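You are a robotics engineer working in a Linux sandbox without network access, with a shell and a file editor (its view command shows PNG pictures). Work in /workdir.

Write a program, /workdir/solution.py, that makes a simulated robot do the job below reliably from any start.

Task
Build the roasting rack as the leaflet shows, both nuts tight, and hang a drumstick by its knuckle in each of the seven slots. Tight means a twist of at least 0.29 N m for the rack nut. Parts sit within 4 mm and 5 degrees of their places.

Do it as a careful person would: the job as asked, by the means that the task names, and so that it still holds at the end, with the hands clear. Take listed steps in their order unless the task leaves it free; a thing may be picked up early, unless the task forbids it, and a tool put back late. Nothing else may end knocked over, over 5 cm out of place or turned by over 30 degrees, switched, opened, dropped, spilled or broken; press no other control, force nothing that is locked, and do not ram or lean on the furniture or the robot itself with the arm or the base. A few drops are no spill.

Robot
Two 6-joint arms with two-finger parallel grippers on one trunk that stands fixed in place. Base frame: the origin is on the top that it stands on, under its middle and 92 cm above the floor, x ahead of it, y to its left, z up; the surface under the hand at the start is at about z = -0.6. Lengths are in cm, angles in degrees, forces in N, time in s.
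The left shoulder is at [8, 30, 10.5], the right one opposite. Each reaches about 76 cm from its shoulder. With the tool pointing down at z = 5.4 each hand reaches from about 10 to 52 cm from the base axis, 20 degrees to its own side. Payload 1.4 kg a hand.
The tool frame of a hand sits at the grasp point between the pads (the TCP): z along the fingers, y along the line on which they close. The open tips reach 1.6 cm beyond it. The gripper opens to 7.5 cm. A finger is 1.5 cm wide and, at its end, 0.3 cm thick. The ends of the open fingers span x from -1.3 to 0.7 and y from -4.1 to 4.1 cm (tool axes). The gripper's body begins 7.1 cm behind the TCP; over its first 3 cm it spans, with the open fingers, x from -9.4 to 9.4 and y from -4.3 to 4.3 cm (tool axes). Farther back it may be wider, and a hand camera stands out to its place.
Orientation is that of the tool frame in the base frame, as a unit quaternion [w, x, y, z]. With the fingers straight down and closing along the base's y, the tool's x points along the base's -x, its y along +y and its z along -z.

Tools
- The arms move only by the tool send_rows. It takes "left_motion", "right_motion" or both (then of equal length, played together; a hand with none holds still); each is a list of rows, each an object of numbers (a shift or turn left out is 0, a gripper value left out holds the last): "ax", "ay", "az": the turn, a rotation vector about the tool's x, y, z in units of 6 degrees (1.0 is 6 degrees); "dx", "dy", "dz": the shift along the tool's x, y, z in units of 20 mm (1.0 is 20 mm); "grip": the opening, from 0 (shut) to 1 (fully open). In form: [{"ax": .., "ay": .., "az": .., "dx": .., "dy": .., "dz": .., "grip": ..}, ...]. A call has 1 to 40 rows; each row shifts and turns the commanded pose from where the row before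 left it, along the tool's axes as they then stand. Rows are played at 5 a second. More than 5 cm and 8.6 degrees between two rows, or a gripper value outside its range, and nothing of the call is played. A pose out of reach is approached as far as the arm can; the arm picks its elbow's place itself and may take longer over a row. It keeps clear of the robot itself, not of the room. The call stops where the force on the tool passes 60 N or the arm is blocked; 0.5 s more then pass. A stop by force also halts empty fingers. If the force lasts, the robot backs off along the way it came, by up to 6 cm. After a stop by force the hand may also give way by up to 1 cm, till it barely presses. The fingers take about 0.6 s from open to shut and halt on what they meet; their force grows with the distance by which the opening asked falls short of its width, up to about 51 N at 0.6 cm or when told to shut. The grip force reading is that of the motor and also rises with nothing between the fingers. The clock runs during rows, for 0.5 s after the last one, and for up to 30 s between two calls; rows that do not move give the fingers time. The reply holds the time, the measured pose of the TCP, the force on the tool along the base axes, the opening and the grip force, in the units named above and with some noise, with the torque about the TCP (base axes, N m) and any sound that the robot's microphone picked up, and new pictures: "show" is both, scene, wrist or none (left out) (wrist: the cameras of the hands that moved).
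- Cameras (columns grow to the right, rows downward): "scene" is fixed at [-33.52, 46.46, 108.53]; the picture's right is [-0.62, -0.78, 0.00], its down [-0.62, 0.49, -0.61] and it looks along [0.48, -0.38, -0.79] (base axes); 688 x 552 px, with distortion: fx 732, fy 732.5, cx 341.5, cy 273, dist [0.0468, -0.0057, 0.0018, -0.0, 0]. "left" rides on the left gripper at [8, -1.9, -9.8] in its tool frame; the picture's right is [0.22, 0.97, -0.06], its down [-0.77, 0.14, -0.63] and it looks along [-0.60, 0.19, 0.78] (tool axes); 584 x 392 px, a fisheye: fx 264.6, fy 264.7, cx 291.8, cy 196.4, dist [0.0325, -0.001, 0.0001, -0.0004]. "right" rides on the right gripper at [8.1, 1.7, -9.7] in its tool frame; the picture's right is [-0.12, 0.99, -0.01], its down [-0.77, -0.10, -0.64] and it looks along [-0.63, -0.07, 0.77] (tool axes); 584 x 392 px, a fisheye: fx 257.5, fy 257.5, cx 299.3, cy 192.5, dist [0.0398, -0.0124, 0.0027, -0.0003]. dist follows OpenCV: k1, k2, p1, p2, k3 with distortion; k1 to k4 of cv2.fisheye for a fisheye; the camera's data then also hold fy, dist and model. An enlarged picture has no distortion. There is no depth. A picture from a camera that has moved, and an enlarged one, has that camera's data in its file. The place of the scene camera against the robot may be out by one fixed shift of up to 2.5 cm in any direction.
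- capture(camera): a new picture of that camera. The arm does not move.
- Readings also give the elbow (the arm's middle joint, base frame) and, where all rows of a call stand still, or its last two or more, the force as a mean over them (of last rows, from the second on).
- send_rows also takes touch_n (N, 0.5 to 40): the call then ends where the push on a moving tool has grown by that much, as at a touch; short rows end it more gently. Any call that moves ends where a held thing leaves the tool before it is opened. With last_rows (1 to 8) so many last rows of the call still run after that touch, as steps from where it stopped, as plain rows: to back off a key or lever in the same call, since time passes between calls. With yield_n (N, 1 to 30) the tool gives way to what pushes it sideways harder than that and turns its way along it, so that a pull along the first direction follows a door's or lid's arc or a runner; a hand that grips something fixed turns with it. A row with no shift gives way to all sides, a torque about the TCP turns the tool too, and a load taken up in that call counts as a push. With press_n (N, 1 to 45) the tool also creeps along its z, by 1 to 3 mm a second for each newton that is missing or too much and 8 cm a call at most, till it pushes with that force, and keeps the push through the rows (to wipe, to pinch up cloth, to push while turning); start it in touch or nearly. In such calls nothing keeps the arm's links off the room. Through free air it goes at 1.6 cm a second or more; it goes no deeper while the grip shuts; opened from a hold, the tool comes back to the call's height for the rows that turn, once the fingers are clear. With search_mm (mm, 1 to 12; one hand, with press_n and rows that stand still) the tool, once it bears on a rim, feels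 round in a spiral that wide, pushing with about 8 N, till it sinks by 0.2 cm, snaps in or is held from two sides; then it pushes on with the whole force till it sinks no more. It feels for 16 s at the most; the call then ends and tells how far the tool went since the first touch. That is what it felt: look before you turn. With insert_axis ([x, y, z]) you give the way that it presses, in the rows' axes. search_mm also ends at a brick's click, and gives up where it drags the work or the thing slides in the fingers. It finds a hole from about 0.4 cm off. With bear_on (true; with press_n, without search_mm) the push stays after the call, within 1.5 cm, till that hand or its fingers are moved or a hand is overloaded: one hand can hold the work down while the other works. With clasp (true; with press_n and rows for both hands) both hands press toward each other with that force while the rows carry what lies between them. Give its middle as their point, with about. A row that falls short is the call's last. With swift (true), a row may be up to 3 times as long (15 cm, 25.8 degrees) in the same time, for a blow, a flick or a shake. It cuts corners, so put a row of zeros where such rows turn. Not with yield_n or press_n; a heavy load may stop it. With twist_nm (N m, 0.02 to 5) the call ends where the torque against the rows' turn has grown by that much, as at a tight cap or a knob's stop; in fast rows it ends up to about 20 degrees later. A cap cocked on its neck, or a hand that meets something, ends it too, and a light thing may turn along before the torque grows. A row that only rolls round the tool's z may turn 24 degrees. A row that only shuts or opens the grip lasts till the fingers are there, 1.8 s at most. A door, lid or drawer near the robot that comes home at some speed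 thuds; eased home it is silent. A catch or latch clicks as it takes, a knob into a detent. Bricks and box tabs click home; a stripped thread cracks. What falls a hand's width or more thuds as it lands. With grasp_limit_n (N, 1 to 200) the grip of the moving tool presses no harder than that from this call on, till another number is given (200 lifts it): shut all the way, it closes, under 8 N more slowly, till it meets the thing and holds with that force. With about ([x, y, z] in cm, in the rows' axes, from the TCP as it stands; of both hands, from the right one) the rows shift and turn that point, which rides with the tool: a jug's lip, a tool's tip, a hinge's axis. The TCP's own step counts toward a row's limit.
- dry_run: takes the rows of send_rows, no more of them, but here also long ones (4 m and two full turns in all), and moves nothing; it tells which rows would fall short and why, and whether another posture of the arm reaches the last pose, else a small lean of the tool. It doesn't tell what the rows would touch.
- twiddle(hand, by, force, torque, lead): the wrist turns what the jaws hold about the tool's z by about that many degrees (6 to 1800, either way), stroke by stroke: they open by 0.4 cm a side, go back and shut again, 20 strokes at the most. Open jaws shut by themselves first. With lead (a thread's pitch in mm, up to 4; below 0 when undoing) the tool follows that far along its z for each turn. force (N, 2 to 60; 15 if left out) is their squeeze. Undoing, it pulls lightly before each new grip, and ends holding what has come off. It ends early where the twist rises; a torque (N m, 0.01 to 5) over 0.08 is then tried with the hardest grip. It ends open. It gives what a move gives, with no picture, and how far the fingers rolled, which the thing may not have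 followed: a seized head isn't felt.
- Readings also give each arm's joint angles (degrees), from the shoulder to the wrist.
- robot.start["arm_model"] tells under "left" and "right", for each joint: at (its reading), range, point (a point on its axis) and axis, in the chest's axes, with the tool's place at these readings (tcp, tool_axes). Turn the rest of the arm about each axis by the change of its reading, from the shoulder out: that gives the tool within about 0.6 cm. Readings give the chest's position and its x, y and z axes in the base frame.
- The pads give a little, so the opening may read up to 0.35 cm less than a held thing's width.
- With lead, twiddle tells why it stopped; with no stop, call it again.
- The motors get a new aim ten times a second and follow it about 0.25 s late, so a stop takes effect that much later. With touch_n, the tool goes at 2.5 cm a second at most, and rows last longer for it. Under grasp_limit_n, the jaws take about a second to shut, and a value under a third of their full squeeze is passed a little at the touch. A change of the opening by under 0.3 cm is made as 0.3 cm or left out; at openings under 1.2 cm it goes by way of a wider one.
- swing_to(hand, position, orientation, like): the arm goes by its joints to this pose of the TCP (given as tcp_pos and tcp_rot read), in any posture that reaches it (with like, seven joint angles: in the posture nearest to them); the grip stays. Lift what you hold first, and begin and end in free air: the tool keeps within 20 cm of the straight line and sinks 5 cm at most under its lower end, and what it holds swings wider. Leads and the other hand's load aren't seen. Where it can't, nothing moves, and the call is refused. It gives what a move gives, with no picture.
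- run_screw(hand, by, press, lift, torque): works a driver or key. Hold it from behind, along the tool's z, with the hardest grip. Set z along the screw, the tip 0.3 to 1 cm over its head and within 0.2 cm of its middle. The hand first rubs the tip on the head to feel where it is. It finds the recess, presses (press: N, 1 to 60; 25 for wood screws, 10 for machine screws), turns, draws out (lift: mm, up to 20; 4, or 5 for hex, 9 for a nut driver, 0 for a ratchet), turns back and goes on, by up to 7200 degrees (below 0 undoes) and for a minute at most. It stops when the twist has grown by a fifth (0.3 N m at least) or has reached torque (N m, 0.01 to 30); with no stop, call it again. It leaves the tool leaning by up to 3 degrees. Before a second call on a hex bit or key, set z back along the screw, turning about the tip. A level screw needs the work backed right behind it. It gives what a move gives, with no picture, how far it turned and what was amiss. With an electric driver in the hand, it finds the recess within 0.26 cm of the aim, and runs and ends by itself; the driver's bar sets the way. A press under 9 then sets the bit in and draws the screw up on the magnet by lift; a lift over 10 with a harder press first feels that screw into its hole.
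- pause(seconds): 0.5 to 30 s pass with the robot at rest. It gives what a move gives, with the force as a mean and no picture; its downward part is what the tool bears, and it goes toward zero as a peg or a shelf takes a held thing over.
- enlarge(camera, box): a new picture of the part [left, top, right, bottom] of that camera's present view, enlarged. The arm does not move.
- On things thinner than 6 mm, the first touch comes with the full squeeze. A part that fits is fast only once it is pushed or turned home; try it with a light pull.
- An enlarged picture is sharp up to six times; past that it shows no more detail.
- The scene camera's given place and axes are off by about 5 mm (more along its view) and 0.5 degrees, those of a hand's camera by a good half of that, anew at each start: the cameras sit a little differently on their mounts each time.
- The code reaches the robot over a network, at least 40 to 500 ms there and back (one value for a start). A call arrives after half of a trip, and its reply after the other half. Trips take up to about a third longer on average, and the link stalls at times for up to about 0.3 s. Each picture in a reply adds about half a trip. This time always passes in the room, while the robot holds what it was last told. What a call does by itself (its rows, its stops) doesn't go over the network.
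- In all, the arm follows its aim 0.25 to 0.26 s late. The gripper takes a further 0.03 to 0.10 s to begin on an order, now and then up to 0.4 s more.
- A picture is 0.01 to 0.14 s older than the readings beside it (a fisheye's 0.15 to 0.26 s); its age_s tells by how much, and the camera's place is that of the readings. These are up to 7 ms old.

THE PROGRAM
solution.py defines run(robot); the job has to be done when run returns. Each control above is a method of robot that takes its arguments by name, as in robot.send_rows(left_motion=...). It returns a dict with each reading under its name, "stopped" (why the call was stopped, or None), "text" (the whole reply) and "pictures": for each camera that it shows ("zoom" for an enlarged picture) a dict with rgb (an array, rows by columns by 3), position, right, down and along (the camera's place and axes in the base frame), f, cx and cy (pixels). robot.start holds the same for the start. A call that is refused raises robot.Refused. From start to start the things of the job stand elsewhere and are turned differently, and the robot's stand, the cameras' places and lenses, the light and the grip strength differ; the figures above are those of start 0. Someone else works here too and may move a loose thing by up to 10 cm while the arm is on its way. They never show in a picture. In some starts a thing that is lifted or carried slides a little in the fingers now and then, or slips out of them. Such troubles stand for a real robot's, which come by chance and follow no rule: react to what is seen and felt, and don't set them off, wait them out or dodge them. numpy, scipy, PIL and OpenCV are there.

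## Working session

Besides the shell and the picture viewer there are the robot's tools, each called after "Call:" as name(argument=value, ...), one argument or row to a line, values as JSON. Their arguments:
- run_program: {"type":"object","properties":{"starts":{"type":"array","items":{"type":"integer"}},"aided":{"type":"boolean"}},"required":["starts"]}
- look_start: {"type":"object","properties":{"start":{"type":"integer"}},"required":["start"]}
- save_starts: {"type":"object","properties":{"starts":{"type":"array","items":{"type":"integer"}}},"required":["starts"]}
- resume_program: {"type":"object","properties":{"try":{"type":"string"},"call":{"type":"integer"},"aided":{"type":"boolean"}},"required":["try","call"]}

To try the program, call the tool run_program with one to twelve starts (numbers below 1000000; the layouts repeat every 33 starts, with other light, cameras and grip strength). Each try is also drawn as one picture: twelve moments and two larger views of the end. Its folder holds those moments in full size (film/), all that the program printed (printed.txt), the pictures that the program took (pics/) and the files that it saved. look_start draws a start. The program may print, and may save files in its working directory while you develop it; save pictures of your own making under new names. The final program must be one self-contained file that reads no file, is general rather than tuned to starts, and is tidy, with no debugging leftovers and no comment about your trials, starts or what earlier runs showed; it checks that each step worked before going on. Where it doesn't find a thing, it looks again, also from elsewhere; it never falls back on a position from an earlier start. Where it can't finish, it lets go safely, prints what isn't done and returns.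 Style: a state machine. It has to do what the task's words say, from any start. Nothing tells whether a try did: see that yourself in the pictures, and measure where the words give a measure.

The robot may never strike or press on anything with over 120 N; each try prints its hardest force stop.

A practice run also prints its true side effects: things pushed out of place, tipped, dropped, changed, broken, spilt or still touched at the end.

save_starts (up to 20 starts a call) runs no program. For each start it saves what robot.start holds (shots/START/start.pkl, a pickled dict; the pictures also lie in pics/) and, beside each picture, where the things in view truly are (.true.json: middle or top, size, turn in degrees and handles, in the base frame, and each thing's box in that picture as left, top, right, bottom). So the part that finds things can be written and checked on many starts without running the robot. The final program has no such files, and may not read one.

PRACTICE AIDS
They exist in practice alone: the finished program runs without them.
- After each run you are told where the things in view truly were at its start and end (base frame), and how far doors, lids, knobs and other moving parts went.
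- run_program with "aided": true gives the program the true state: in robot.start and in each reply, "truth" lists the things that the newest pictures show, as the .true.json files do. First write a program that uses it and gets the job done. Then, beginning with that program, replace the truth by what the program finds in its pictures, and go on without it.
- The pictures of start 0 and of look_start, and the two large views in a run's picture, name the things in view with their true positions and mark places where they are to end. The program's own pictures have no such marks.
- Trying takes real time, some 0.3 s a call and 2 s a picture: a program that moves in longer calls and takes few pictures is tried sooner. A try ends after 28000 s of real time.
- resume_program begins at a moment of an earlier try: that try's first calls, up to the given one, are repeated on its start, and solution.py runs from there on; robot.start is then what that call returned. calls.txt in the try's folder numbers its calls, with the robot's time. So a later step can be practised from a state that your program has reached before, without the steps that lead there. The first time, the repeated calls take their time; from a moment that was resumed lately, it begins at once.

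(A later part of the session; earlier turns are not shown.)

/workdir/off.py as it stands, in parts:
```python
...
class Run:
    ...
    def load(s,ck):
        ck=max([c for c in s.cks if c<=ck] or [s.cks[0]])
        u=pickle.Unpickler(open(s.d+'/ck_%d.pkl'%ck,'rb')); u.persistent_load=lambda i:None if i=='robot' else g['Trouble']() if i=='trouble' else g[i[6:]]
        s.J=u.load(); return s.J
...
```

```bash
cd /workdir; for r in 139 107 108 111 112 135; do echo == $r; grep -E "lean |hung|slant \(|reheld" runs/039_start$r/out.txt | sed -e 's/  */ /g' -e 's/\[ /[/g' -e 's/ \]/]/g' | awk '/slant/{gsub(/slant /,""); if($1==last){ $1=""; printf " |%s", $0} else {last=$1; printf "\n%s",$0}; next} {printf "\n%s",$0; last=""}' | sed -E 's/\] [01]\.[0-9]+ [0-9]\.[0-9]+/]/g' | cut -c1-330; echo; done
```

```text
== 139

[650] lean [-0.11 -0.13] [1.9 0.03 -0.07] 0.70 [20.53 -12.67]
[676] lean [-0.11 -0.22] [1.73 -0.01 -0.07] 0.71 [20.53 -12.67]
[712] hung (2.9, -1) [0.04 -1.69 0.]
[748] (2.9, -1) [-0.01 -0.13] [-0.25 -0.35]
[770] hung (-2.9, -1) [0.04 -1.76 0.01]
[820] hung (8.7, -1) [0.15 -1.83 0.01]
[862] hung (-8.7, -1) [-0.14 -1.76 0.01]
[876] (-8.7, -1) [0.02 0.16] [0.69 0.28] | (2.9, -1) [-0.07 -0.17] [0.5 0.3] | (-2.9, -1) [-0.15 0.16] [-5.76 0.14] | (8.7, -1) [-0.05 0.2] [-0.42 1.39]
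[899] reheld 0.02 5.70 tip 0.26 [0.27 0. 1.37] at [0.07 -1.83 0.22]
[917] (-8.7, -1) [0.03 0.17] [1.11 0.29] | (2.9, -1) [0.01 -0.14] [0.37 0.23] | (-2.9, -1) [0.01 -0.3] [-0.17 0.41] | (8.7, -1) [-0.02 0.17] [0.08 1.36]
[955] hung (5.8, 1) [0.12 1.76 0.07]
[992] hung (0.0, 1) [-0. 1.92 0.]
[1030] hung (-5.8, 1) [-0.21 1.79 0.13]
[1044] (-8.7, -1) [-0.03 0.19] [0.96 -0.6] | (-5.8, 1) [-0.06 -0.11] [0.16 -0.58] | (5.8, 1) [0.04 -0.13] [0.62 -1.31] | (0.0, 1) [-0.02 -0.05] [-0.22 0.37] | (2.9, -1) [0.01 -0.15] [0.15 -0.61] | (-2.9, -1) [-0.04 -0.29] [0.04 -0.58] | (8.7, -1) [0.04 0.22] [-0.07 0.04]
[1063] reheld 0.02 6.70 tip 0.12 [0.33 0. 1.23] at [-0.03 -1.81 0.19]
[1079] (-8.7, -1) [-0.01 0.19] [0.7 -0.56] | (-5.8, 1) [-0. -0.04] [-0.12 -0.17] | (5.8, 1) [-0.01 -0.08] [0.27 -2.05] | (0.0, 1) [-0.07 -0.04] [0.49 1.27] | (2.9, -1) [-0.04 -0.15] [0.44 -0.57] | (-2.9, -1) [-0.05 -0.28] [-0.55 -0.65] | (8.7, -1) [-0.05 0.21] [-0.01 -0.06]
[1096] reheld 0.02 4.30 tip 0.10 [0.27 0. 1.19] at [0.06 -1.8 0.18]
[1112] (-8.7, -1) [0.1 0.16] [0.79 -0.44] | (-5.8, 1) [0.08 -0.07] [0.69 -1.23] | (5.8, 1) [0.02 -0.08] [0.05 -1.12] | (0.0, 1) [0.04 -0.05] [-0.06 0.99] | (2.9, -1) [0. -0.16] [0.45 -0.6] | (-2.9, -1) [0.07 -0.13] [0.6 -0.61] | (8.7, -1) [0.02 0.18] [-0.03 -0.09]
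[1133] reheld -0.02 5.00 tip 0.11 [0.35 -0. 1.17] at [0.04 -1.8 0.3]
[1149] (-8.7, -1) [0.13 0.17] [0.57 -0.39] | (-5.8, 1) [0.14 -0.07] [1.12 -1.04] | (5.8, 1) [0.05 -0.09] [0.54 -0.82] | (0.0, 1) [0.04 -0.13] [0.14 0.09] | (2.9, -1) [0.07 -0.1] [0.7 -0.81] | (-2.9, -1) [0.1 -0.14] [0.68 -0.49] | (8.7, -1) [0.07 -0.16] [1.06 0.08]
[1170] reheld 0.05 4.30 tip 0.07 [0.25 0. 1.13] at [0.04 -1.88 0.14]
[1186] (-8.7, -1) [-0.03 0.16] [0.56 -0.47] | (-5.8, 1) [-0.07 -0.07] [-1.72 -2.04] | (5.8, 1) [-0.04 -0.11] [0.74 -0.86] | (0.0, 1) [-0.07 -0.08] [1.26 1.07] | (2.9, -1) [-0.03 -0.23] [1.2 -0.93] | (-2.9, -1) [-0.05 -0.15] [0.43 -0.5] | (8.7, -1) [-0.07 -0.13] [0.97 0.03]
[1204] reheld 0.02 3.60 tip 0.23 [0.25 0. 1.32] at [0.03 1.93 0.26]
[1220] (-8.7, -1) [-0.05 0.17] [0.62 -0.64] | (-5.8, 1) [-0.07 0.17] [0.78 1.01] | (5.8, 1) [-0.07 -0.06] [0.55 -1.57] | (0.0, 1) [-0.12 -0.1] [-0.27 -0.34] | (2.9, -1) [-0.09 -0.26] [0.84 -0.62] | (-2.9, -1) [-0.07 -0.15] [0.78 -0.76] | (8.7, -1) [-0.09 -0.11] [0.86 -0.38]
[1237] reheld 0.02 5.90 tip 0.05 [0.17 0. 1.19] at [0.04 -1.81 0.17]
[1253] (-8.7, -1) [0.06 0.17] [0.25 -0.41] | (-5.8, 1) [0.03 0.15] [-0.11 -1.81] | (5.8, 1) [0.06 -0.06] [0.79 -1.48] | (0.0, 1) [-0.01 -0.07] [-0.47 -0.51] | (2.9, -1) [0.11 -0.27] [6.03 -0.42] | (-2.9, -1) [0.03 -0.14] [0.7 -0.55] | (8.7, -1) [0.01 -0.12] [0.98 -0.09]
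[1277] reheld 0.05 5.70 tip 0.04 [0.17 0. 1.12] at [-0.02 -1.83 0.23]
[1293] (-8.7, -1) [-0.03 0.17] [0.53 -0.57] | (-5.8, 1) [-0.06 0.13] [-0.95 1.79] | (5.8, 1) [-0.07 -0.04] [0.51 -1.05] | (0.0, 1) [-0.08 -0.08] [0.12 0.48] | (2.9, -1) [-0.08 0.04] [0.79 -0.29] | (-2.9, -1) [-0.09 -0.13] [0.89 -0.5] | (8.7, -1) [-0.08 -0.12] [0.76 -0.3]
[1309] reheld 0.02 4.60 tip 0.13 [0.25 0. 1.21] at [-0.01 1.9 0.23]
[1325] (-8.7, -1) [-0.01 0.16] [0.41 -0.59] | (-5.8, 1) [-0.04 0.31] [0.63 3.15] | (5.8, 1) [-0.03 -0.1] [0.73 -1.04] | (0.0, 1) [-0.03 -0.07] [1.68 0.57] | (2.9, -1) [-0.02 0.02] [0.91 -0.43] | (-2.9, -1) [-0.02 -0.15] [0.78 -0.44] | (8.7, -1) [-0.05 -0.13] [1.02 -0.42]
[1342] reheld 0.02 4.50 tip 0.07 [0.22 -0. 1.15] at [0.07 1.98 0.26]
[1360] (-8.7, -1) [-0.03 0.19] [0.62 -0.47] | (-5.8, 1) [-0.07 0.31] [-1.57 0.65] | (5.8, 1) [0. -0.12] [0.89 -0.45] | (0.0, 1) [-0.02 -0.05] [-0.72 0.34] | (2.9, -1) [-0.01 0.07] [0.85 -0.33] | (-2.9, -1) [0. -0.15] [0.44 -0.32] | (8.7, -1) [-0.02 -0.11] [1.51 0.24]
[1379] reheld -0.02 5.30 tip 0.18 [0.24 -0. 1.28] at [-0.04 1.91 0.28]
[1395] (-8.7, -1) [0.01 0.16] [0.36 -0.36] | (-5.8, 1) [-0.09 0.13] [-3.12 -1.62] | (5.8, 1) [-0.11 -0.12] [1.1 -0.34] | (0.0, 1) [-0.06 -0.07] [-0.16 -0.07] | (2.9, -1) [-0.07 0.07] [1.14 -0.17] | (-2.9, -1) [-0.04 -0.12] [0.2 -0.27] | (8.7, -1) [-0.05 -0.1] [1.17 -0.41]
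[1414] reheld -0.02 5.10 tip 0.18 [0.25 0. 1.27] at [0.04 1.86 0.22]
[1430] (-8.7, -1) [-0.01 0.17] [0.5 -0.5] | (-5.8, 1) [-0.06 0.13] [-1.27 0.76] | (5.8, 1) [-0.08 -0.07] [0.56 -0.49] | (0.0, 1) [-0.07 -0.04] [-1.35 0.86] | (2.9, -1) [-0.06 0.06] [1.31 -0.69] | (-2.9, -1) [-0.02 -0.12] [0.57 -0.4] | (8.7, -1) [-0.07 -0.12] [1.18 -0.26]

== 107

[783] lean [0. -0.29] [2.79 0.11 -0.22] 0.64 [21.88 -7.36]
[810] lean [-0.04 -0.16] [1.74 -0.12 -0.32] 0.65 [21.89 -7.33]
[850] hung (2.9, -1) [0.05 -1.9 0.]
[886] hung (-8.7, -1) [-0.07 -1.76 0.]
[922] hung (-2.9, -1) [-0.04 -1.82 0.]
[957] hung (8.7, -1) [0.03 -1.86 0.]
[970] (2.9, -1) [-0.02 -0.34] [0.03 0.66] | (-2.9, -1) [0. -0.04] [-0.02 -0.07] | (8.7, -1) [0. 0.] [-0.06 -0.19] | (-8.7, -1) [-0. 0.04] [0.02 0.21]
[991] reheld -0.03 5.10 tip 0.10 [0.13 0. 1.21] at [-0.05 -1.81 0.31]
[1007] (2.9, -1) [-0.04 0.1] [-0.48 0.6] | (-2.9, -1) [0.02 -0.05] [0.29 0.18] | (8.7, -1) [0.06 -0.22] [-0.24 1.17] | (-8.7, -1) [0.02 -0.01] [-0.11 0.82]
[1044] hung (0.0, 1) [0.04 1.61 0.06]
[1080] hung (5.8, 1) [0.05 1.81 0.]
[1112] hung (-5.8, 1) [0.03 1.88 0.12]
[1126] (2.9, -1) [0.03 0.1] [-0.62 -0.58] | (-2.9, -1) [0.05 -0.04] [0.13 -0.23] | (8.7, -1) [0.03 -0.03] [0.15 -0.49] | (-8.7, -1) [0.04 0.01] [-0.08 0.21] | (-5.8, 1) [0.07 0.3] [-0.69 0.45] | (0.0, 1) [0.06 -0.16] [-0.19 -0.19] | (5.8, 1) [0.06 -0.08] [0.49 -0.99]
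[1143] reheld 0.03 3.90 tip 0.22 [0.27 0. 1.34] at [0.04 1.96 0.2]
[1159] (2.9, -1) [0.01 0.09] [-0.48 -0.48] | (-2.9, -1) [0.02 -0.05] [0.07 -0.31] | (8.7, -1) [0.05 -0.02] [-0.48 -0.32] | (-8.7, -1) [0.02 -0.02] [0.32 0.24] | (-5.8, 1) [0.04 -0.02] [-0.23 -0.31] | (0.0, 1) [0.03 -0.15] [-0.97 -0.01] | (5.8, 1) [0.07 -0.1] [0.8 -1.15]
[1178] reheld -0.06 6.90 tip 0.23 [0.26 -0. 1.34] at [-0.02 1.97 0.25]
[1193] (2.9, -1) [0.02 0.08] [-0.57 -0.66] | (-2.9, -1) [0.04 -0.05] [-0.3 -0.29] | (8.7, -1) [0.05 -0.04] [-0.01 -0.54] | (-8.7, -1) [0.03 0.] [0.08 0.] | (-5.8, 1) [0.03 0.01] [-0.5 0.02] | (0.0, 1) [0.05 -0.18] [-0.69 -0.06] | (5.8, 1) [0.06 -0.09] [-0.08 -0.85]
[1211] reheld -0.03 4.20 tip 0.21 [0.31 0. 1.3] at [-0.01 1.97 0.15]
[1227] (2.9, -1) [0.02 0.09] [-0.3 -0.81] | (-2.9, -1) [0.07 -0.04] [0.43 -0.83] | (8.7, -1) [0.04 -0.02] [0.38 -0.75] | (-8.7, -1) [0.06 -0.01] [0.06 -0.13] | (-5.8, 1) [0.07 0.02] [-0.25 0.38] | (0.0, 1) [0.05 0.] [0.25 0.37] | (5.8, 1) [0.06 -0.08] [0.23 -0.93]
[1243] reheld -0.03 5.30 tip 0.21 [0.22 0. 1.33] at [-0.01 -1.81 0.15]
[1260] (2.9, -1) [0.02 0.1] [-0.4 -0.87] | (-2.9, -1) [0.05 -0.04] [-0.2 -0.64] | (8.7, -1) [0.03 -0.02] [0.06 -0.81] | (-8.7, -1) [0.1 -0.07] [1.83 -0.06] | (-5.8, 1) [0.05 0.01] [-0.53 0.33] | (0.0, 1) [0.04 -0.] [0.45 -0.17] | (5.8, 1) [0.05 -0.07] [0.89 -1.67]

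== 108

[756] lean [0.05 -0.2] [2.14 0.09 -0.5] 0.64 [19.79 -15.18]
[777] lean [0.05 0.06] [1.04 0.38 0.27] 0.65 [19.77 -15.1]
[815] hung (-8.7, -1) [0.02 -1.76 0.]
[849] hung (-2.9, -1) [-0.01 -1.79 0.]
[895] hung (2.9, -1) [0.04 -2.09 0.17]
[927] hung (8.7, -1) [0.12 -1.87 0.12]
[940] (-8.7, -1) [0.03 -0.13] [0.41 0.56] | (2.9, -1) [-0.01 -0.31] [-1.2 0.57] | (-2.9, -1) [-0.01 -0.13] [-0.28 0.09] | (8.7, -1) [-0.04 0.06] [-0.82 -0.2]
[959] reheld 0.01 4.80 tip 0.22 [0.3 -0. 1.32] at [0.04 -1.77 0.2]
[977] (-8.7, -1) [0.02 -0.07] [0.22 0.87] | (2.9, -1) [-0.02 0.2] [-0.46 0.04] | (-2.9, -1) [0.01 -0.11] [-0.21 0.3] | (8.7, -1) [-0.03 0.06] [-1.26 0.29]
[1021] hung (0.0, 1) [0.01 1.81 -0.]
[1049] hung (5.8, 1) [0.05 1.88 0.]
[1084] hung (-5.8, 1) [0.01 2.08 -0.]
[1099] (-8.7, -1) [0.01 -0.08] [0.14 0.59] | (-5.8, 1) [-0.03 0.1] [-0.31 -0.25] | (2.9, -1) [0.03 0.22] [-1.25 -0.29] | (-2.9, -1) [0. -0.1] [-0.46 0.22] | (0.0, 1) [-0.03 -0.15] [-0.69 -0.01] | (5.8, 1) [-0.05 -0.01] [-0.7 0.04] | (8.7, -1) [-0.05 0.08] [-1.05 -0.29]
[1119] reheld 0.04 5.30 tip 0.24 [0.28 -0. 1.29] at [0.01 -1.79 0.3]
[1137] (-8.7, -1) [-0.08 -0.11] [0.72 0.31] | (-5.8, 1) [-0.06 0.08] [-0.74 -0.14] | (2.9, -1) [-0.06 0.19] [-0.48 -0.39] | (-2.9, -1) [-0.07 -0.13] [-0.13 -0.06] | (0.0, 1) [-0.1 -0.2] [-0.8 -0.21] | (5.8, 1) [-0.05 -0.03] [-1.73 -0.35] | (8.7, -1) [-0.04 -0.23] [-0.3 -0.38]
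[1157] reheld 0.01 4.90 tip 0.14 [0.24 -0. 1.25] at [0.06 1.9 0.11]
[1175] (-8.7, -1) [-0.03 -0.09] [0.42 0.15] | (-5.8, 1) [-0.05 0.11] [-1.3 0.08] | (2.9, -1) [-0.04 0.2] [-0.34 -0.38] | (-2.9, -1) [-0.05 -0.1] [-0.45 -0.14] | (0.0, 1) [-0.03 -0.15] [-1.29 -0.63] | (5.8, 1) [-0.03 -0.06] [-0.59 -0.45] | (8.7, -1) [-0.05 -0.17] [-0.89 -0.17]
[1198] reheld 0.04 4.90 tip -0.02 [0.1 -0. 1.14] at [-0. 1.83 0.19]
[1216] (-8.7, -1) [0.02 -0.09] [0.11 -0.55] | (-5.8, 1) [0.02 0.09] [-0.51 -0.19] | (2.9, -1) [0.02 0.21] [-0.19 -0.38] | (-2.9, -1) [0.01 -0.1] [-0.87 -0.48] | (0.0, 1) [0.04 -0.15] [-0.58 -0.31] | (5.8, 1) [0.01 -0.12] [0.51 -1.17] | (8.7, -1) [0.01 -0.2] [-0.25 -0.81]
[1238] reheld -0.02 3.80 tip 0.22 [0.29 0. 1.32] at [0.01 -1.84 0.17]
[1256] (-8.7, -1) [-0.05 -0.09] [0.6 0.02] | (-5.8, 1) [-0.06 0.08] [-0.33 -0.37] | (2.9, -1) [-0.1 0.18] [-0.39 -0.51] | (-2.9, -1) [-0.05 -0.13] [2.08 -0.61] | (0.0, 1) [-0.05 -0.16] [-0.52 -0.59] | (5.8, 1) [-0.11 -0.14] [-0.81 -0.89] | (8.7, -1) [-0.13 -0.21] [-0.65 -0.5]
[1280] reheld 0.04 5.70 tip 0.21 [0.34 0. 1.32] at [0.01 -1.84 0.12]
[1298] (-8.7, -1) [0.04 -0.12] [-0.09 0.22] | (-5.8, 1) [0.01 0.08] [-0.45 -0.42] | (2.9, -1) [-0.01 0.19] [-0.46 -0.47] | (-2.9, -1) [0.06 -0.11] [1.32 0.53] | (0.0, 1) [0.03 -0.16] [-0.19 -0.48] | (5.8, 1) [0. -0.09] [-0.6 -1.06] | (8.7, -1) [0.02 -0.23] [0.47 3.67]

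== 111

[629] lean [-0.07 -0.15] [1.57 0.03 0.13] 0.76 [19.33 1.07]
[649] lean [-0.07 -0.16] [1.79 0.08 0.06] 0.79 [19.35 1.08]
[680] hung (-8.7, -1) [-0.06 -1.81 0.]
[714] hung (-2.9, -1) [-0.03 -1.74 0.]
[749] hung (8.7, -1) [0.17 -1.88 0.14]
[789] hung (2.9, -1) [0.06 -1.84 -0.]
[803] (8.7, -1) [0.02 -0.09] [-0.51 -0.38] | (2.9, -1) [0.04 0.05] [0.68 -0.04] | (-2.9, -1) [0.03 -0.27] [0.98 0.4] | (-8.7, -1) [0. -0.26] [0.58 0.36]
[841] hung (0.0, 1) [0.03 2.06 -0.]
[886] hung (-5.8, 1) [-0.11 1.99 0.01]
[922] hung (5.8, 1) [-0.02 1.92 0.01]
[935] (8.7, -1) [-0.01 -0.1] [-0.21 -0.46] | (2.9, -1) [-0.01 0.07] [0.78 -0.26] | (-5.8, 1) [-0.03 0.09] [-0.01 1.31] | (0.0, 1) [-0.01 -0.05] [-0.14 -0.96] | (-2.9, -1) [-0.02 -0.25] [1.22 0.02] | (-8.7, -1) [-0.03 -0.22] [0.84 -0.] | (5.8, 1) [-0.01 0.09] [0.2 0.51]
[954] reheld -0.09 6.50 tip 0.10 [0.3 0. 1.24] at [0.05 1.93 0.28]
[969] (8.7, -1) [-0.06 -0.11] [-0.25 -0.27] | (2.9, -1) [-0.01 0.05] [0.86 -0.08] | (-5.8, 1) [-0.03 0.07] [-0.15 0.55] | (0.0, 1) [-0.02 -0.05] [0.06 -1.02] | (-2.9, -1) [-0.02 -0.25] [0.59 0.] | (-8.7, -1) [-0.04 -0.22] [0.85 0.35] | (5.8, 1) [0.01 0.13] [0.94 0.22]
[983] reheld -0.01 2.90 tip -0.10 [0.16 -0. 1.02] at [-0.03 -1.85 0.17]
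[999] (8.7, -1) [0.05 -0.1] [0.02 -0.31] | (2.9, -1) [0.01 0.07] [0.13 -0.43] | (-5.8, 1) [-0.02 0.09] [-0.24 0.61] | (0.0, 1) [0.01 -0.03] [-0.4 -0.23] | (-2.9, -1) [-0. -0.22] [0.03 -0.3] | (-8.7, -1) [-0.03 -0.18] [0.04 -0.5] | (5.8, 1) [0.04 0.1] [0.35 0.1]
[1017] reheld -0.09 6.00 tip 0.18 [0.29 0. 1.29] at [0.05 -1.78 0.24]
[1033] (8.7, -1) [0.05 -0.12] [-0.04 -0.4] | (2.9, -1) [0.05 0.03] [0.11 -0.43] | (-5.8, 1) [0.04 0.07] [0.57 0.51] | (0.0, 1) [0.03 -0.05] [0.55 0.13] | (-2.9, -1) [0.19 -0.17] [5.7 -0.67] | (-8.7, -1) [0.02 -0.22] [-0.15 -0.44] | (5.8, 1) [0.05 0.1] [0.74 0.51]
[1051] reheld -0.09 6.10 tip 0.10 [0.33 -0. 1.19] at [-0. -1.85 0.25]
[1067] (8.7, -1) [-0. -0.11] [0.09 -0.32] | (2.9, -1) [-0.03 0.06] [0.03 -0.31] | (-5.8, 1) [-0.03 0.08] [-0.08 0.6] | (0.0, 1) [-0.02 -0.05] [-0.2 0.16] | (-2.9, -1) [-0.06 -0.18] [-1.93 -0.39] | (-8.7, -1) [-0.03 -0.2] [0.07 -0.34] | (5.8, 1) [-0.01 0.09] [-0.49 0.36]
[1084] reheld -0.05 5.40 tip 0.05 [0.25 0. 1.17] at [-0.02 1.98 0.17]
[1101] (8.7, -1) [0.06 -0.12] [0.08 -0.17] | (2.9, -1) [0.05 0.05] [-0.02 -0.33] | (-5.8, 1) [0.03 0.1] [0.2 0.44] | (0.0, 1) [0.03 0.05] [-0.71 -0.02] | (-2.9, -1) [0.01 -0.17] [-1.67 -0.38] | (-8.7, -1) [0.02 -0.2] [0.05 -0.31] | (5.8, 1) [0.04 0.1] [-0.61 0.42]
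[1116] reheld 0.03 3.00 tip 0.19 [0.31 -0. 1.29] at [0.05 1.91 0.22]
[1133] (8.7, -1) [0.03 -0.09] [0.12 -0.32] | (2.9, -1) [0.04 0.06] [0.05 -0.41] | (-5.8, 1) [0.01 0.06] [-0.25 -0.21] | (0.0, 1) [0.02 0.04] [-0.21 -0.07] | (-2.9, -1) [-0.02 -0.17] [-1.44 -0.33] | (-8.7, -1) [0.01 -0.19] [0.2 -0.35] | (5.8, 1) [0.05 0.1] [0.5 0.26]

== 112

[703] lean [-0.05 -0.19] [2.76 0.05 0.05] 0.74 [25.22 -0.82]
[728] lean [-0.07 0.09] [1.87 0.32 0.14] 0.71 [25.22 -0.82]
[766] hung (-8.7, -1) [-0.01 -1.86 0.01]
[805] hung (8.7, -1) [0.06 -1.86 0.]
[842] hung (-2.9, -1) [-0.03 -1.77 0.]
[880] hung (2.9, -1) [0.08 -2.2 -0.]
[893] (-2.9, -1) [-0. 0.17] [0.9 -0.] | (2.9, -1) [0. -0.05] [0.2 -0.25] | (-8.7, -1) [0. 0.19] [0.25 1.55] | (8.7, -1) [-0. 0.2] [0.17 -0.32]
[919] reheld -0.71 3.30 tip 0.93 [0.77 -0. 2.01] at [-0.08 -1.95 0.08]
[935] (-2.9, -1) [-0.02 0.16] [0.59 0.16] | (2.9, -1) [0.01 -0.06] [-0.46 0.08] | (-8.7, -1) [-0.04 0.17] [-0.85 0.39] | (8.7, -1) [0.02 0.2] [-0.25 -0.1]
[969] hung (5.8, 1) [0.04 1.81 0.]
[1004] hung (0.0, 1) [0.02 1.87 -0.]
[1041] hung (-5.8, 1) [-0.05 1.72 0.09]
[1054] (-5.8, 1) [-0.03 -0.1] [-0.64 0.44] | (-2.9, -1) [-0.03 0.17] [0.45 -0.18] | (2.9, -1) [-0.04 -0.03] [-0.48 -0.09] | (-8.7, -1) [-0.05 0.18] [-0.72 -0.14] | (8.7, -1) [0.01 0.23] [-0.02 -0.34] | (0.0, 1) [-0.02 -0.04] [-1.3 0.05] | (5.8, 1) [0.01 -0.] [-0.11 -0.31]
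[1072] reheld -0.02 6.00 tip 0.05 [0.25 -0. 1.16] at [0.04 1.93 0.23]
[1087] (-5.8, 1) [0.01 -0.08] [-0.23 0.5] | (-2.9, -1) [0.02 0.18] [0.35 -0.38] | (2.9, -1) [0.02 -0.06] [-0.27 0.27] | (-8.7, -1) [0. 0.18] [-0.92 -0.84] | (8.7, -1) [0.02 0.19] [-0.09 -0.19] | (0.0, 1) [0.01 -0.04] [-0.16 0.37] | (5.8, 1) [0.02 0.] [-0.03 -0.53]
[1105] reheld -0.04 5.80 tip 0.17 [0.33 0. 1.29] at [0.04 1.96 0.21]
[1120] (-5.8, 1) [0.02 -0.1] [-0.25 -0.6] | (-2.9, -1) [-0.01 0.18] [0.59 -0.39] | (2.9, -1) [-0.01 -0.08] [-0.34 -0.26] | (-8.7, -1) [0. 0.17] [-0.59 -0.24] | (8.7, -1) [0.04 0.21] [-0.04 -0.48] | (0.0, 1) [0.04 -0.03] [1.63 -0.67] | (5.8, 1) [0.02 -0.02] [-0.05 -0.59]
[1147] reheld -0.04 7.20 tip -0.04 [0.09 0. 1.11] at [0.09 -1.76 0.04]
[1164] (-5.8, 1) [0. -0.1] [-1.28 -0.13] | (-2.9, -1) [-0.01 0.2] [0.17 -0.01] | (2.9, -1) [0.01 -0.02] [0.29 1.3] | (-8.7, -1) [0.02 0.18] [-0.74 0.17] | (8.7, -1) [0.04 0.15] [0.36 0.29] | (0.0, 1) [-0.01 0.01] [-1.58 1.68] | (5.8, 1) [0.04 0.01] [0.99 0.07]
[1191] reheld -0.04 6.00 tip 0.11 [0.25 0. 1.25] at [0.08 -1.84 0.12]
[1206] (-5.8, 1) [0.01 -0.08] [0.09 0.21] | (-2.9, -1) [-0. 0.2] [0.28 -0.75] | (2.9, -1) [0.04 -0.26] [0.37 -0.04] | (-8.7, -1) [-0.01 0.21] [0.6 0.12] | (8.7, -1) [0.04 0.13] [0.52 -0.4] | (0.0, 1) [0.01 -0.03] [-0.1 0.84] | (5.8, 1) [0.02 -0.02] [0.98 -0.52]

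== 135

[691] lean [-0.05 -0.24] [2.76 0.16 -0.18] 0.59 [22.2 -5.11]
[713] lean [-0.06 -0.19] [2.39 -0.28 -0.22] 0.67 [22.25 -5.03]
[760] hung (2.9, -1) [0.17 -1.89 -0.]
[806] hung (-2.9, -1) [0.12 -1.94 0.12]
[849] hung (8.7, -1) [0.03 -1.63 -0.01]
[904] (2.9, -1) [0.01 -0.04] [0.6 -0.59] | (-2.9, -1) [-0. -0.14] [0.85 -0.15] | (-8.7, -1) [0.1 0.24] [5.79 -0.66] | (8.7, -1) [-0.13 0.07] [-5.44 -0.08]
[928] reheld 0.01 5.70 tip 0.16 [0.18 -0. 1.28] at [-0.13 -1.83 0.17]
[945] (2.9, -1) [-0.01 -0.05] [0.42 -0.42] | (-2.9, -1) [-0.14 -0.11] [0.06 0.7] | (-8.7, -1) [-0.13 -0.15] [-0.77 -0.47] | (8.7, -1) [-0.08 0.09] [-5.12 0.15]
[963] reheld -0.09 6.40 tip 0.10 [0.35 -0. 1.12] at [-0.03 -1.79 0.27]
[979] (2.9, -1) [-0.19 -0.17] [0.45 -0.31] | (-2.9, -1) [0.01 -0.32] [0.02 0.33] | (-8.7, -1) [0.06 -0.32] [0.71 -0.12] | (8.7, -1) [-0.01 -0.25] [-0.98 -0.19]
[999] reheld -0.01 4.10 tip 0.03 [0.04 -0. 1.11] at [0.06 -1.82 0.23]
[1015] (2.9, -1) [0.01 -0.33] [0.14 0.17] | (-2.9, -1) [0.02 -0.14] [-0.73 0.91] | (-8.7, -1) [0.1 -0.48] [0.62 0.13] | (8.7, -1) [0.05 -0.29] [-0.69 1.29]
[1032] reheld 0.01 5.80 tip 0.24 [0.28 -0. 1.3] at [0.01 -1.85 0.22]
[1048] (2.9, -1) [-0.02 -0.53] [-0.12 0.12] | (-2.9, -1) [-0. -0.53] [0.56 0.48] | (-8.7, -1) [0.04 -0.85] [0.63 0.11] | (8.7, -1) [0.01 -0.7] [0.32 0.39]
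[1066] reheld 0.07 5.70 tip 0.10 [0.33 -0. 1.13] at [0.01 -1.84 0.19]
[1082] (2.9, -1) [-0.04 -0.38] [-0.34 0.44] | (-2.9, -1) [0.02 -0.81] [0.32 0.47] | (-8.7, -1) [0.08 -1.15] [0.54 1.14] | (8.7, -1) [-0.02 -0.99] [0.74 0.66]
[1101] reheld 0.04 5.50 tip 0.17 [0.23 -0. 1.24] at [-0.04 -1.69 0.33]
[1119] (2.9, -1) [-0.07 -0.16] [-1.12 0.29] | (-2.9, -1) [-0.03 -0.78] [-0.61 2.17] | (-8.7, -1) [0.01 -1.15] [0.39 -0.05] | (8.7, -1) [-0.12 -1.] [0.23 0.74]
[1135] reheld 0.04 5.80 tip 0.17 [0.13 -0. 1.28] at [-0.05 -1.81 0.21]
[1152] (2.9, -1) [-0.01 -0.33] [-0.11 0.18] | (-2.9, -1) [-0.08 -0.28] [-1.05 0.66] | (-8.7, -1) [-0.04 -1.32] [0.29 0.34] | (8.7, -1) [0.06 -1.06] [0.43 1.55]
[1173] reheld -0.01 5.80 tip 0.25 [0.16 -0. 1.32] at [-0.02 -1.89 0.19]
[1189] (2.9, -1) [0.04 -0.36] [-0.15 0.04] | (-2.9, -1) [-0. -0.3] [-0.05 0.55] | (-8.7, -1) [-0.01 0.03] [0.09 0.43] | (8.7, -1) [0.04 -1.14] [-0.15 0.78]
[1212] reheld 0.07 3.60 tip 0.26 [0.18 -0. 1.37] at [0.06 -1.72 0.21]
[1230] (2.9, -1) [-0.02 -0.41] [0.01 0.07] | (-2.9, -1) [0.03 -0.3] [-0.93 0.44] | (-8.7, -1) [0.02 0.06] [0.56 -0.22] | (8.7, -1) [0.02 -0.21] [1.11 1.3]
[1248] reheld 0.04 4.60 tip 0.21 [0.21 0. 1.31] at [0.02 -1.79 0.19]
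[1265] (2.9, -1) [0.01 -0.15] [-0.16 0.09] | (-2.9, -1) [0.01 -0.29] [-0.05 0.29] | (-8.7, -1) [0.02 0.09] [0.55 0.04] | (8.7, -1) [0.06 -0.2] [0.25 0.39]
[1304] hung (0.0, 1) [-0.08 1.54 0.02]
[1341] hung (-5.8, 1) [0.05 1.68 0.12]
[1376] hung (5.8, 1) [-0.07 1.66 0.]
[1389] (2.9, -1) [-0.04 -0.49] [0.82 0.2] | (-2.9, -1) [-0.05 -0.6] [-0.13 0.19] | (-8.7, -1) [-0.03 -0.24] [0.45 -0.2] | (-5.8, 1) [-0. 0.21] [-0.1 1.63] | (0.0, 1) [-0.05 -0.18] [0.64 1.34] | (8.7, -1) [-0.05 -0.52] [0.86 -0.11] | (5.8, 1) [-0.07 -0.29] [0.86 -7.01]
[1409] reheld 0.04 5.30 tip 0.21 [0.14 -0. 1.31] at [-0.02 -1.86 0.25]
[1425] (2.9, -1) [-0. -0.49] [0.32 -0.08] | (-2.9, -1) [-0.01 -0.38] [1.19 0.14] | (-8.7, -1) [-0.03 -0.27] [0.38 0.14] | (-5.8, 1) [-0.06 0.25] [-0.99 1.2] | (0.0, 1) [0.01 -0.18] [0.66 -0.07] | (8.7, -1) [0.06 -0.57] [1.16 0.48] | (5.8, 1) [0.09 -0.31] [3.44 -2.75]
[1444] reheld 0.01 3.10 tip 0.19 [0.3 0. 1.25] at [-0.03 1.88 0.25]
[1460] (2.9, -1) [0.06 -0.49] [0.22 -0.47] | (-2.9, -1) [0.1 -0.39] [0.52 -0.68] | (-8.7, -1) [0.09 -0.21] [0.81 -0.23] | (-5.8, 1) [0.14 -0.03] [0.63 0.4] | (0.0, 1) [0.05 -0.19] [-0.97 0.78] | (8.7, -1) [0.14 -0.6] [0.83 -0.18] | (5.8, 1) [0.09 -0.29] [1.59 -1.72]
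[1479] reheld 0.04 6.10 tip 0.17 [0.21 -0. 1.25] at [0.02 -1.79 0.22]
[1497] (2.9, -1) [0.02 -0.23] [0.57 -0.19] | (-2.9, -1) [0.02 -0.43] [1.36 -0.14] | (-8.7, -1) [-0.04 -0.23] [0.55 -0.37] | (-5.8, 1) [-0.04 -0.01] [0.38 1.03] | (0.0, 1) [0.02 -0.17] [-1.49 0.29] | (8.7, -1) [0.06 -0.51] [1.63 0.66] | (5.8, 1) [0.06 -0.32] [1.23 -6.25]
[1515] reheld 0.07 3.60 tip 0.23 [0.16 -0. 1.32] at [0.01 -1.86 0.17]
[1532] (2.9, -1) [0.05 -0.33] [-0.94 0.79] | (-2.9, -1) [0.06 -0.27] [-1.68 1.71] | (-8.7, -1) [-0.1 -0.25] [0.55 -0.54] | (-5.8, 1) [0.11 -0.14] [-1.98 0.1] | (0.0, 1) [0.07 -0.11] [-0.33 1.22] | (8.7, -1) [0.11 -0.66] [1.12 1.87] | (5.8, 1) [0.11 -0.27] [1.23 -5.91]
[1553] reheld 0.04 5.40 tip 0.22 [0.26 0. 1.33] at [0. -1.78 0.19]
[1569] (2.9, -1) [-0.03 -0.37] [-0.42 0.04] | (-2.9, -1) [-0.02 -0.31] [0.27 -0.24] | (-8.7, -1) [0.05 -0.39] [0.29 -0.01] | (-5.8, 1) [0.04 -0.17] [0.49 -1.6] | (0.0, 1) [0.01 -0.19] [0.78 -1.71] | (8.7, -1) [-0.02 -0.21] [-0.09 -0.11] | (5.8, 1) [0.02 -0.34] [0.62 -5.49]
[1587] reheld 0.04 5.80 tip 0.25 [0.18 0. 1.3] at [-0.01 -1.79 0.17]
[1604] (2.9, -1) [-0. -0.35] [0.73 -0.04] | (-2.9, -1) [-0.04 -0.29] [0.53 -0.05] | (-8.7, -1) [-0.04 -0.26] [0.72 -0.09] | (-5.8, 1) [-0.05 -0.15] [-0.83 -0.89] | (0.0, 1) [0.04 -0.15] [1.79 -2.33] | (8.7, -1) [0.03 -0.19] [0.05 -0.17] | (5.8, 1) [0.06 -0.33] [1.18 -6.12]
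[1626] reheld -0.01 3.20 tip 0.20 [0.31 0. 1.28] at [-0.07 1.88 0.23]
[1643] (2.9, -1) [-0. -0.37] [-0.25 -0.06] | (-2.9, -1) [-0.02 -0.29] [0.71 -0.05] | (-8.7, -1) [0.02 -0.2] [0.79 -0.01] | (-5.8, 1) [-0.03 -0.15] [-2. -0.63] | (0.0, 1) [0.02 -0.04] [1.64 -0.14] | (8.7, -1) [0.04 -0.16] [-0.21 -0.04] | (5.8, 1) [0.06 -0.28] [2.31 -3.65]
[1664] reheld 0.04 5.50 tip 0.20 [0.27 -0. 1.28] at [0.05 1.86 0.18]
[1679] (2.9, -1) [0.05 -0.37] [0.15 -0.07] | (-2.9, -1) [0.04 -0.28] [-0.55 1.06] | (-8.7, -1) [0.08 -0.2] [1.19 -0.36] | (-5.8, 1) [0.05 -0.13] [-0.17 0.76] | (0.0, 1) [0.04 -0.08] [-0.63 0.73] | (8.7, -1) [0.05 -0.19] [-0.63 -0.31] | (5.8, 1) [0.04 -0.11] [-1.15 -0.32]
```

```bash
cd /workdir; ls runs/039_start135 | grep -v -E "^ck_|^fit" ; ls runs/039_start135/film; ls runs/*.png 2>/dev/null | tail -3; ls shots | head; ls shots/0/pics; python -c "
import json;d=json.load(open('shots/0/pics/000_scene.true.json'));
for t in (d if isinstance(d,list) else d.get('things',d)): print(str(t)[:260])" | head -40
```

```text
calls.txt
film
film.png
log.pkl
out.txt
pics
printed.txt
solution.py
00_0s.png
01_59s.png
02_162s.png
03_243s.png
04_409s.png
05_624s.png
06_960s.png
07_1243s.png
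08_1529s.png
09_1788s.png
10_2206s.png
11_2596s.png
0
1
10
11
12
13
14
15
16
17
000_left.json
000_left.png
000_left.true.json
000_right.json
000_right.png
000_right.true.json
000_scene.json
000_scene.png
000_scene.true.json
{'name': 'drip tray', 'centre': [19.9, 4.0, 0.8], 'size': [28.3, 13.6, 2.9], 'yaw': -86.0, 'tilt': 0, 'foot_top_z': [-0.6, 2.3], 'box': [262, 278, 433, 424]}
{'name': 'rack post', 'centre': [35.7, 14.2, 7.4], 'size': [1.2, 1.2, 14.6], 'yaw': 99.0, 'tilt': 0, 'foot_top_z': [0.1, 14.8], 'box': [235, 265, 253, 319]}
{'name': 'rack post', 'centre': [40.1, -5.6, 7.4], 'size': [1.2, 1.2, 14.6], 'yaw': 109.0, 'tilt': 0, 'foot_top_z': [0.1, 14.8], 'box': [317, 194, 327, 251]}
{'name': 'slotted rail', 'centre': [44.0, 5.9, 1.4], 'size': [26.1, 5.8, 0.3], 'yaw': 98.0, 'tilt': 0, 'foot_top_z': [1.3, 1.6], 'box': [218, 214, 318, 302]}
{'name': 'chicken drumstick', 'centre': [19.0, 28.9, 1.7], 'size': [4.0, 3.8, 11.3], 'yaw': -3.0, 'tilt': 95, 'foot_top_z': [-0.7, 4.1], 'box': [194, 407, 262, 455]}
{'name': 'chicken drumstick', 'centre': [26.0, 29.9, 1.7], 'size': [4.0, 3.8, 11.3], 'yaw': -157.0, 'tilt': 95, 'foot_top_z': [-0.7, 4.1], 'box': [173, 385, 207, 435]}
{'name': 'chicken drumstick', 'centre': [33.1, 27.6, 1.7], 'size': [4.0, 3.8, 11.3], 'yaw': -6.0, 'tilt': 95, 'foot_top_z': [-0.7, 4.1], 'box': [155, 357, 190, 385]}
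{'name': 'chicken drumstick', 'centre': [18.7, -21.8, 1.8], 'size': [4.0, 3.8, 11.3], 'yaw': -28.0, 'tilt': 95, 'foot_top_z': [-0.6, 4.2], 'box': [434, 262, 496, 284]}
{'name': 'chicken drumstick', 'centre': [27.4, -24.1, 1.8], 'size': [4.0, 3.8, 11.3], 'yaw': 166.0, 'tilt': 95, 'foot_top_z': [-0.6, 4.2], 'box': [412, 220, 469, 252]}
{'name': 'chicken drumstick', 'centre': [34.1, -22.9, 1.8], 'size': [4.0, 3.8, 11.3], 'yaw': -168.0, 'tilt': 95, 'foot_top_z': [-0.6, 4.2], 'box': [391, 196, 434, 241]}
{'name': 'chicken drumstick', 'centre': [42.5, -24.4, 1.8], 'size': [4.0, 3.8, 11.3], 'yaw': -156.0, 'tilt': 95, 'foot_top_z': [-0.6, 4.2], 'box': [373, 167, 408, 213]}
{'name': 'rack nut', 'centre': [35.1, 6.3, 1.0], 'size': [2.5, 2.5, 1.7], 'yaw': -66.0, 'tilt': 0, 'foot_top_z': [0.1, 1.8], 'box': [279, 287, 294, 301]}
{'name': 'rack nut', 'centre': [36.4, 0.5, 1.0], 'size': [2.5, 2.5, 1.7], 'yaw': 43.0, 'tilt': 0, 'foot_top_z': [0.1, 1.8], 'box': [301, 266, 316, 280]}
{'name': 'long chicken board', 'centre': [31.5, -22.6, -0.2], 'size': [14.9, 31.4, 0.8], 'yaw': -93.0, 'tilt': 0, 'foot_top_z': [-0.6, 0.2], 'box': [342, 177, 505, 308]}
{'name': 'short chicken board', 'centre': [26.0, 28.3, -0.3], 'size': [14.4, 21.2, 0.8], 'yaw': -86.0, 'tilt': 0, 'foot_top_z': [-0.6, 0.1], 'box': [135, 357, 284, 478]}
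{'name': 'front left burner knob', 'centre': [26.5, -43.4, 0.1], 'handles': [[26.5, -43.4, 0.9]], 'moves': 'turns', 'axis': [0.0, 0.0, 1.0], 'pivot': [26.5, -43.4, -1.0], 'now': 0.0, 'shut_open': [0.0, 180.0], 'box': [504, 188, 522, 210]}
```

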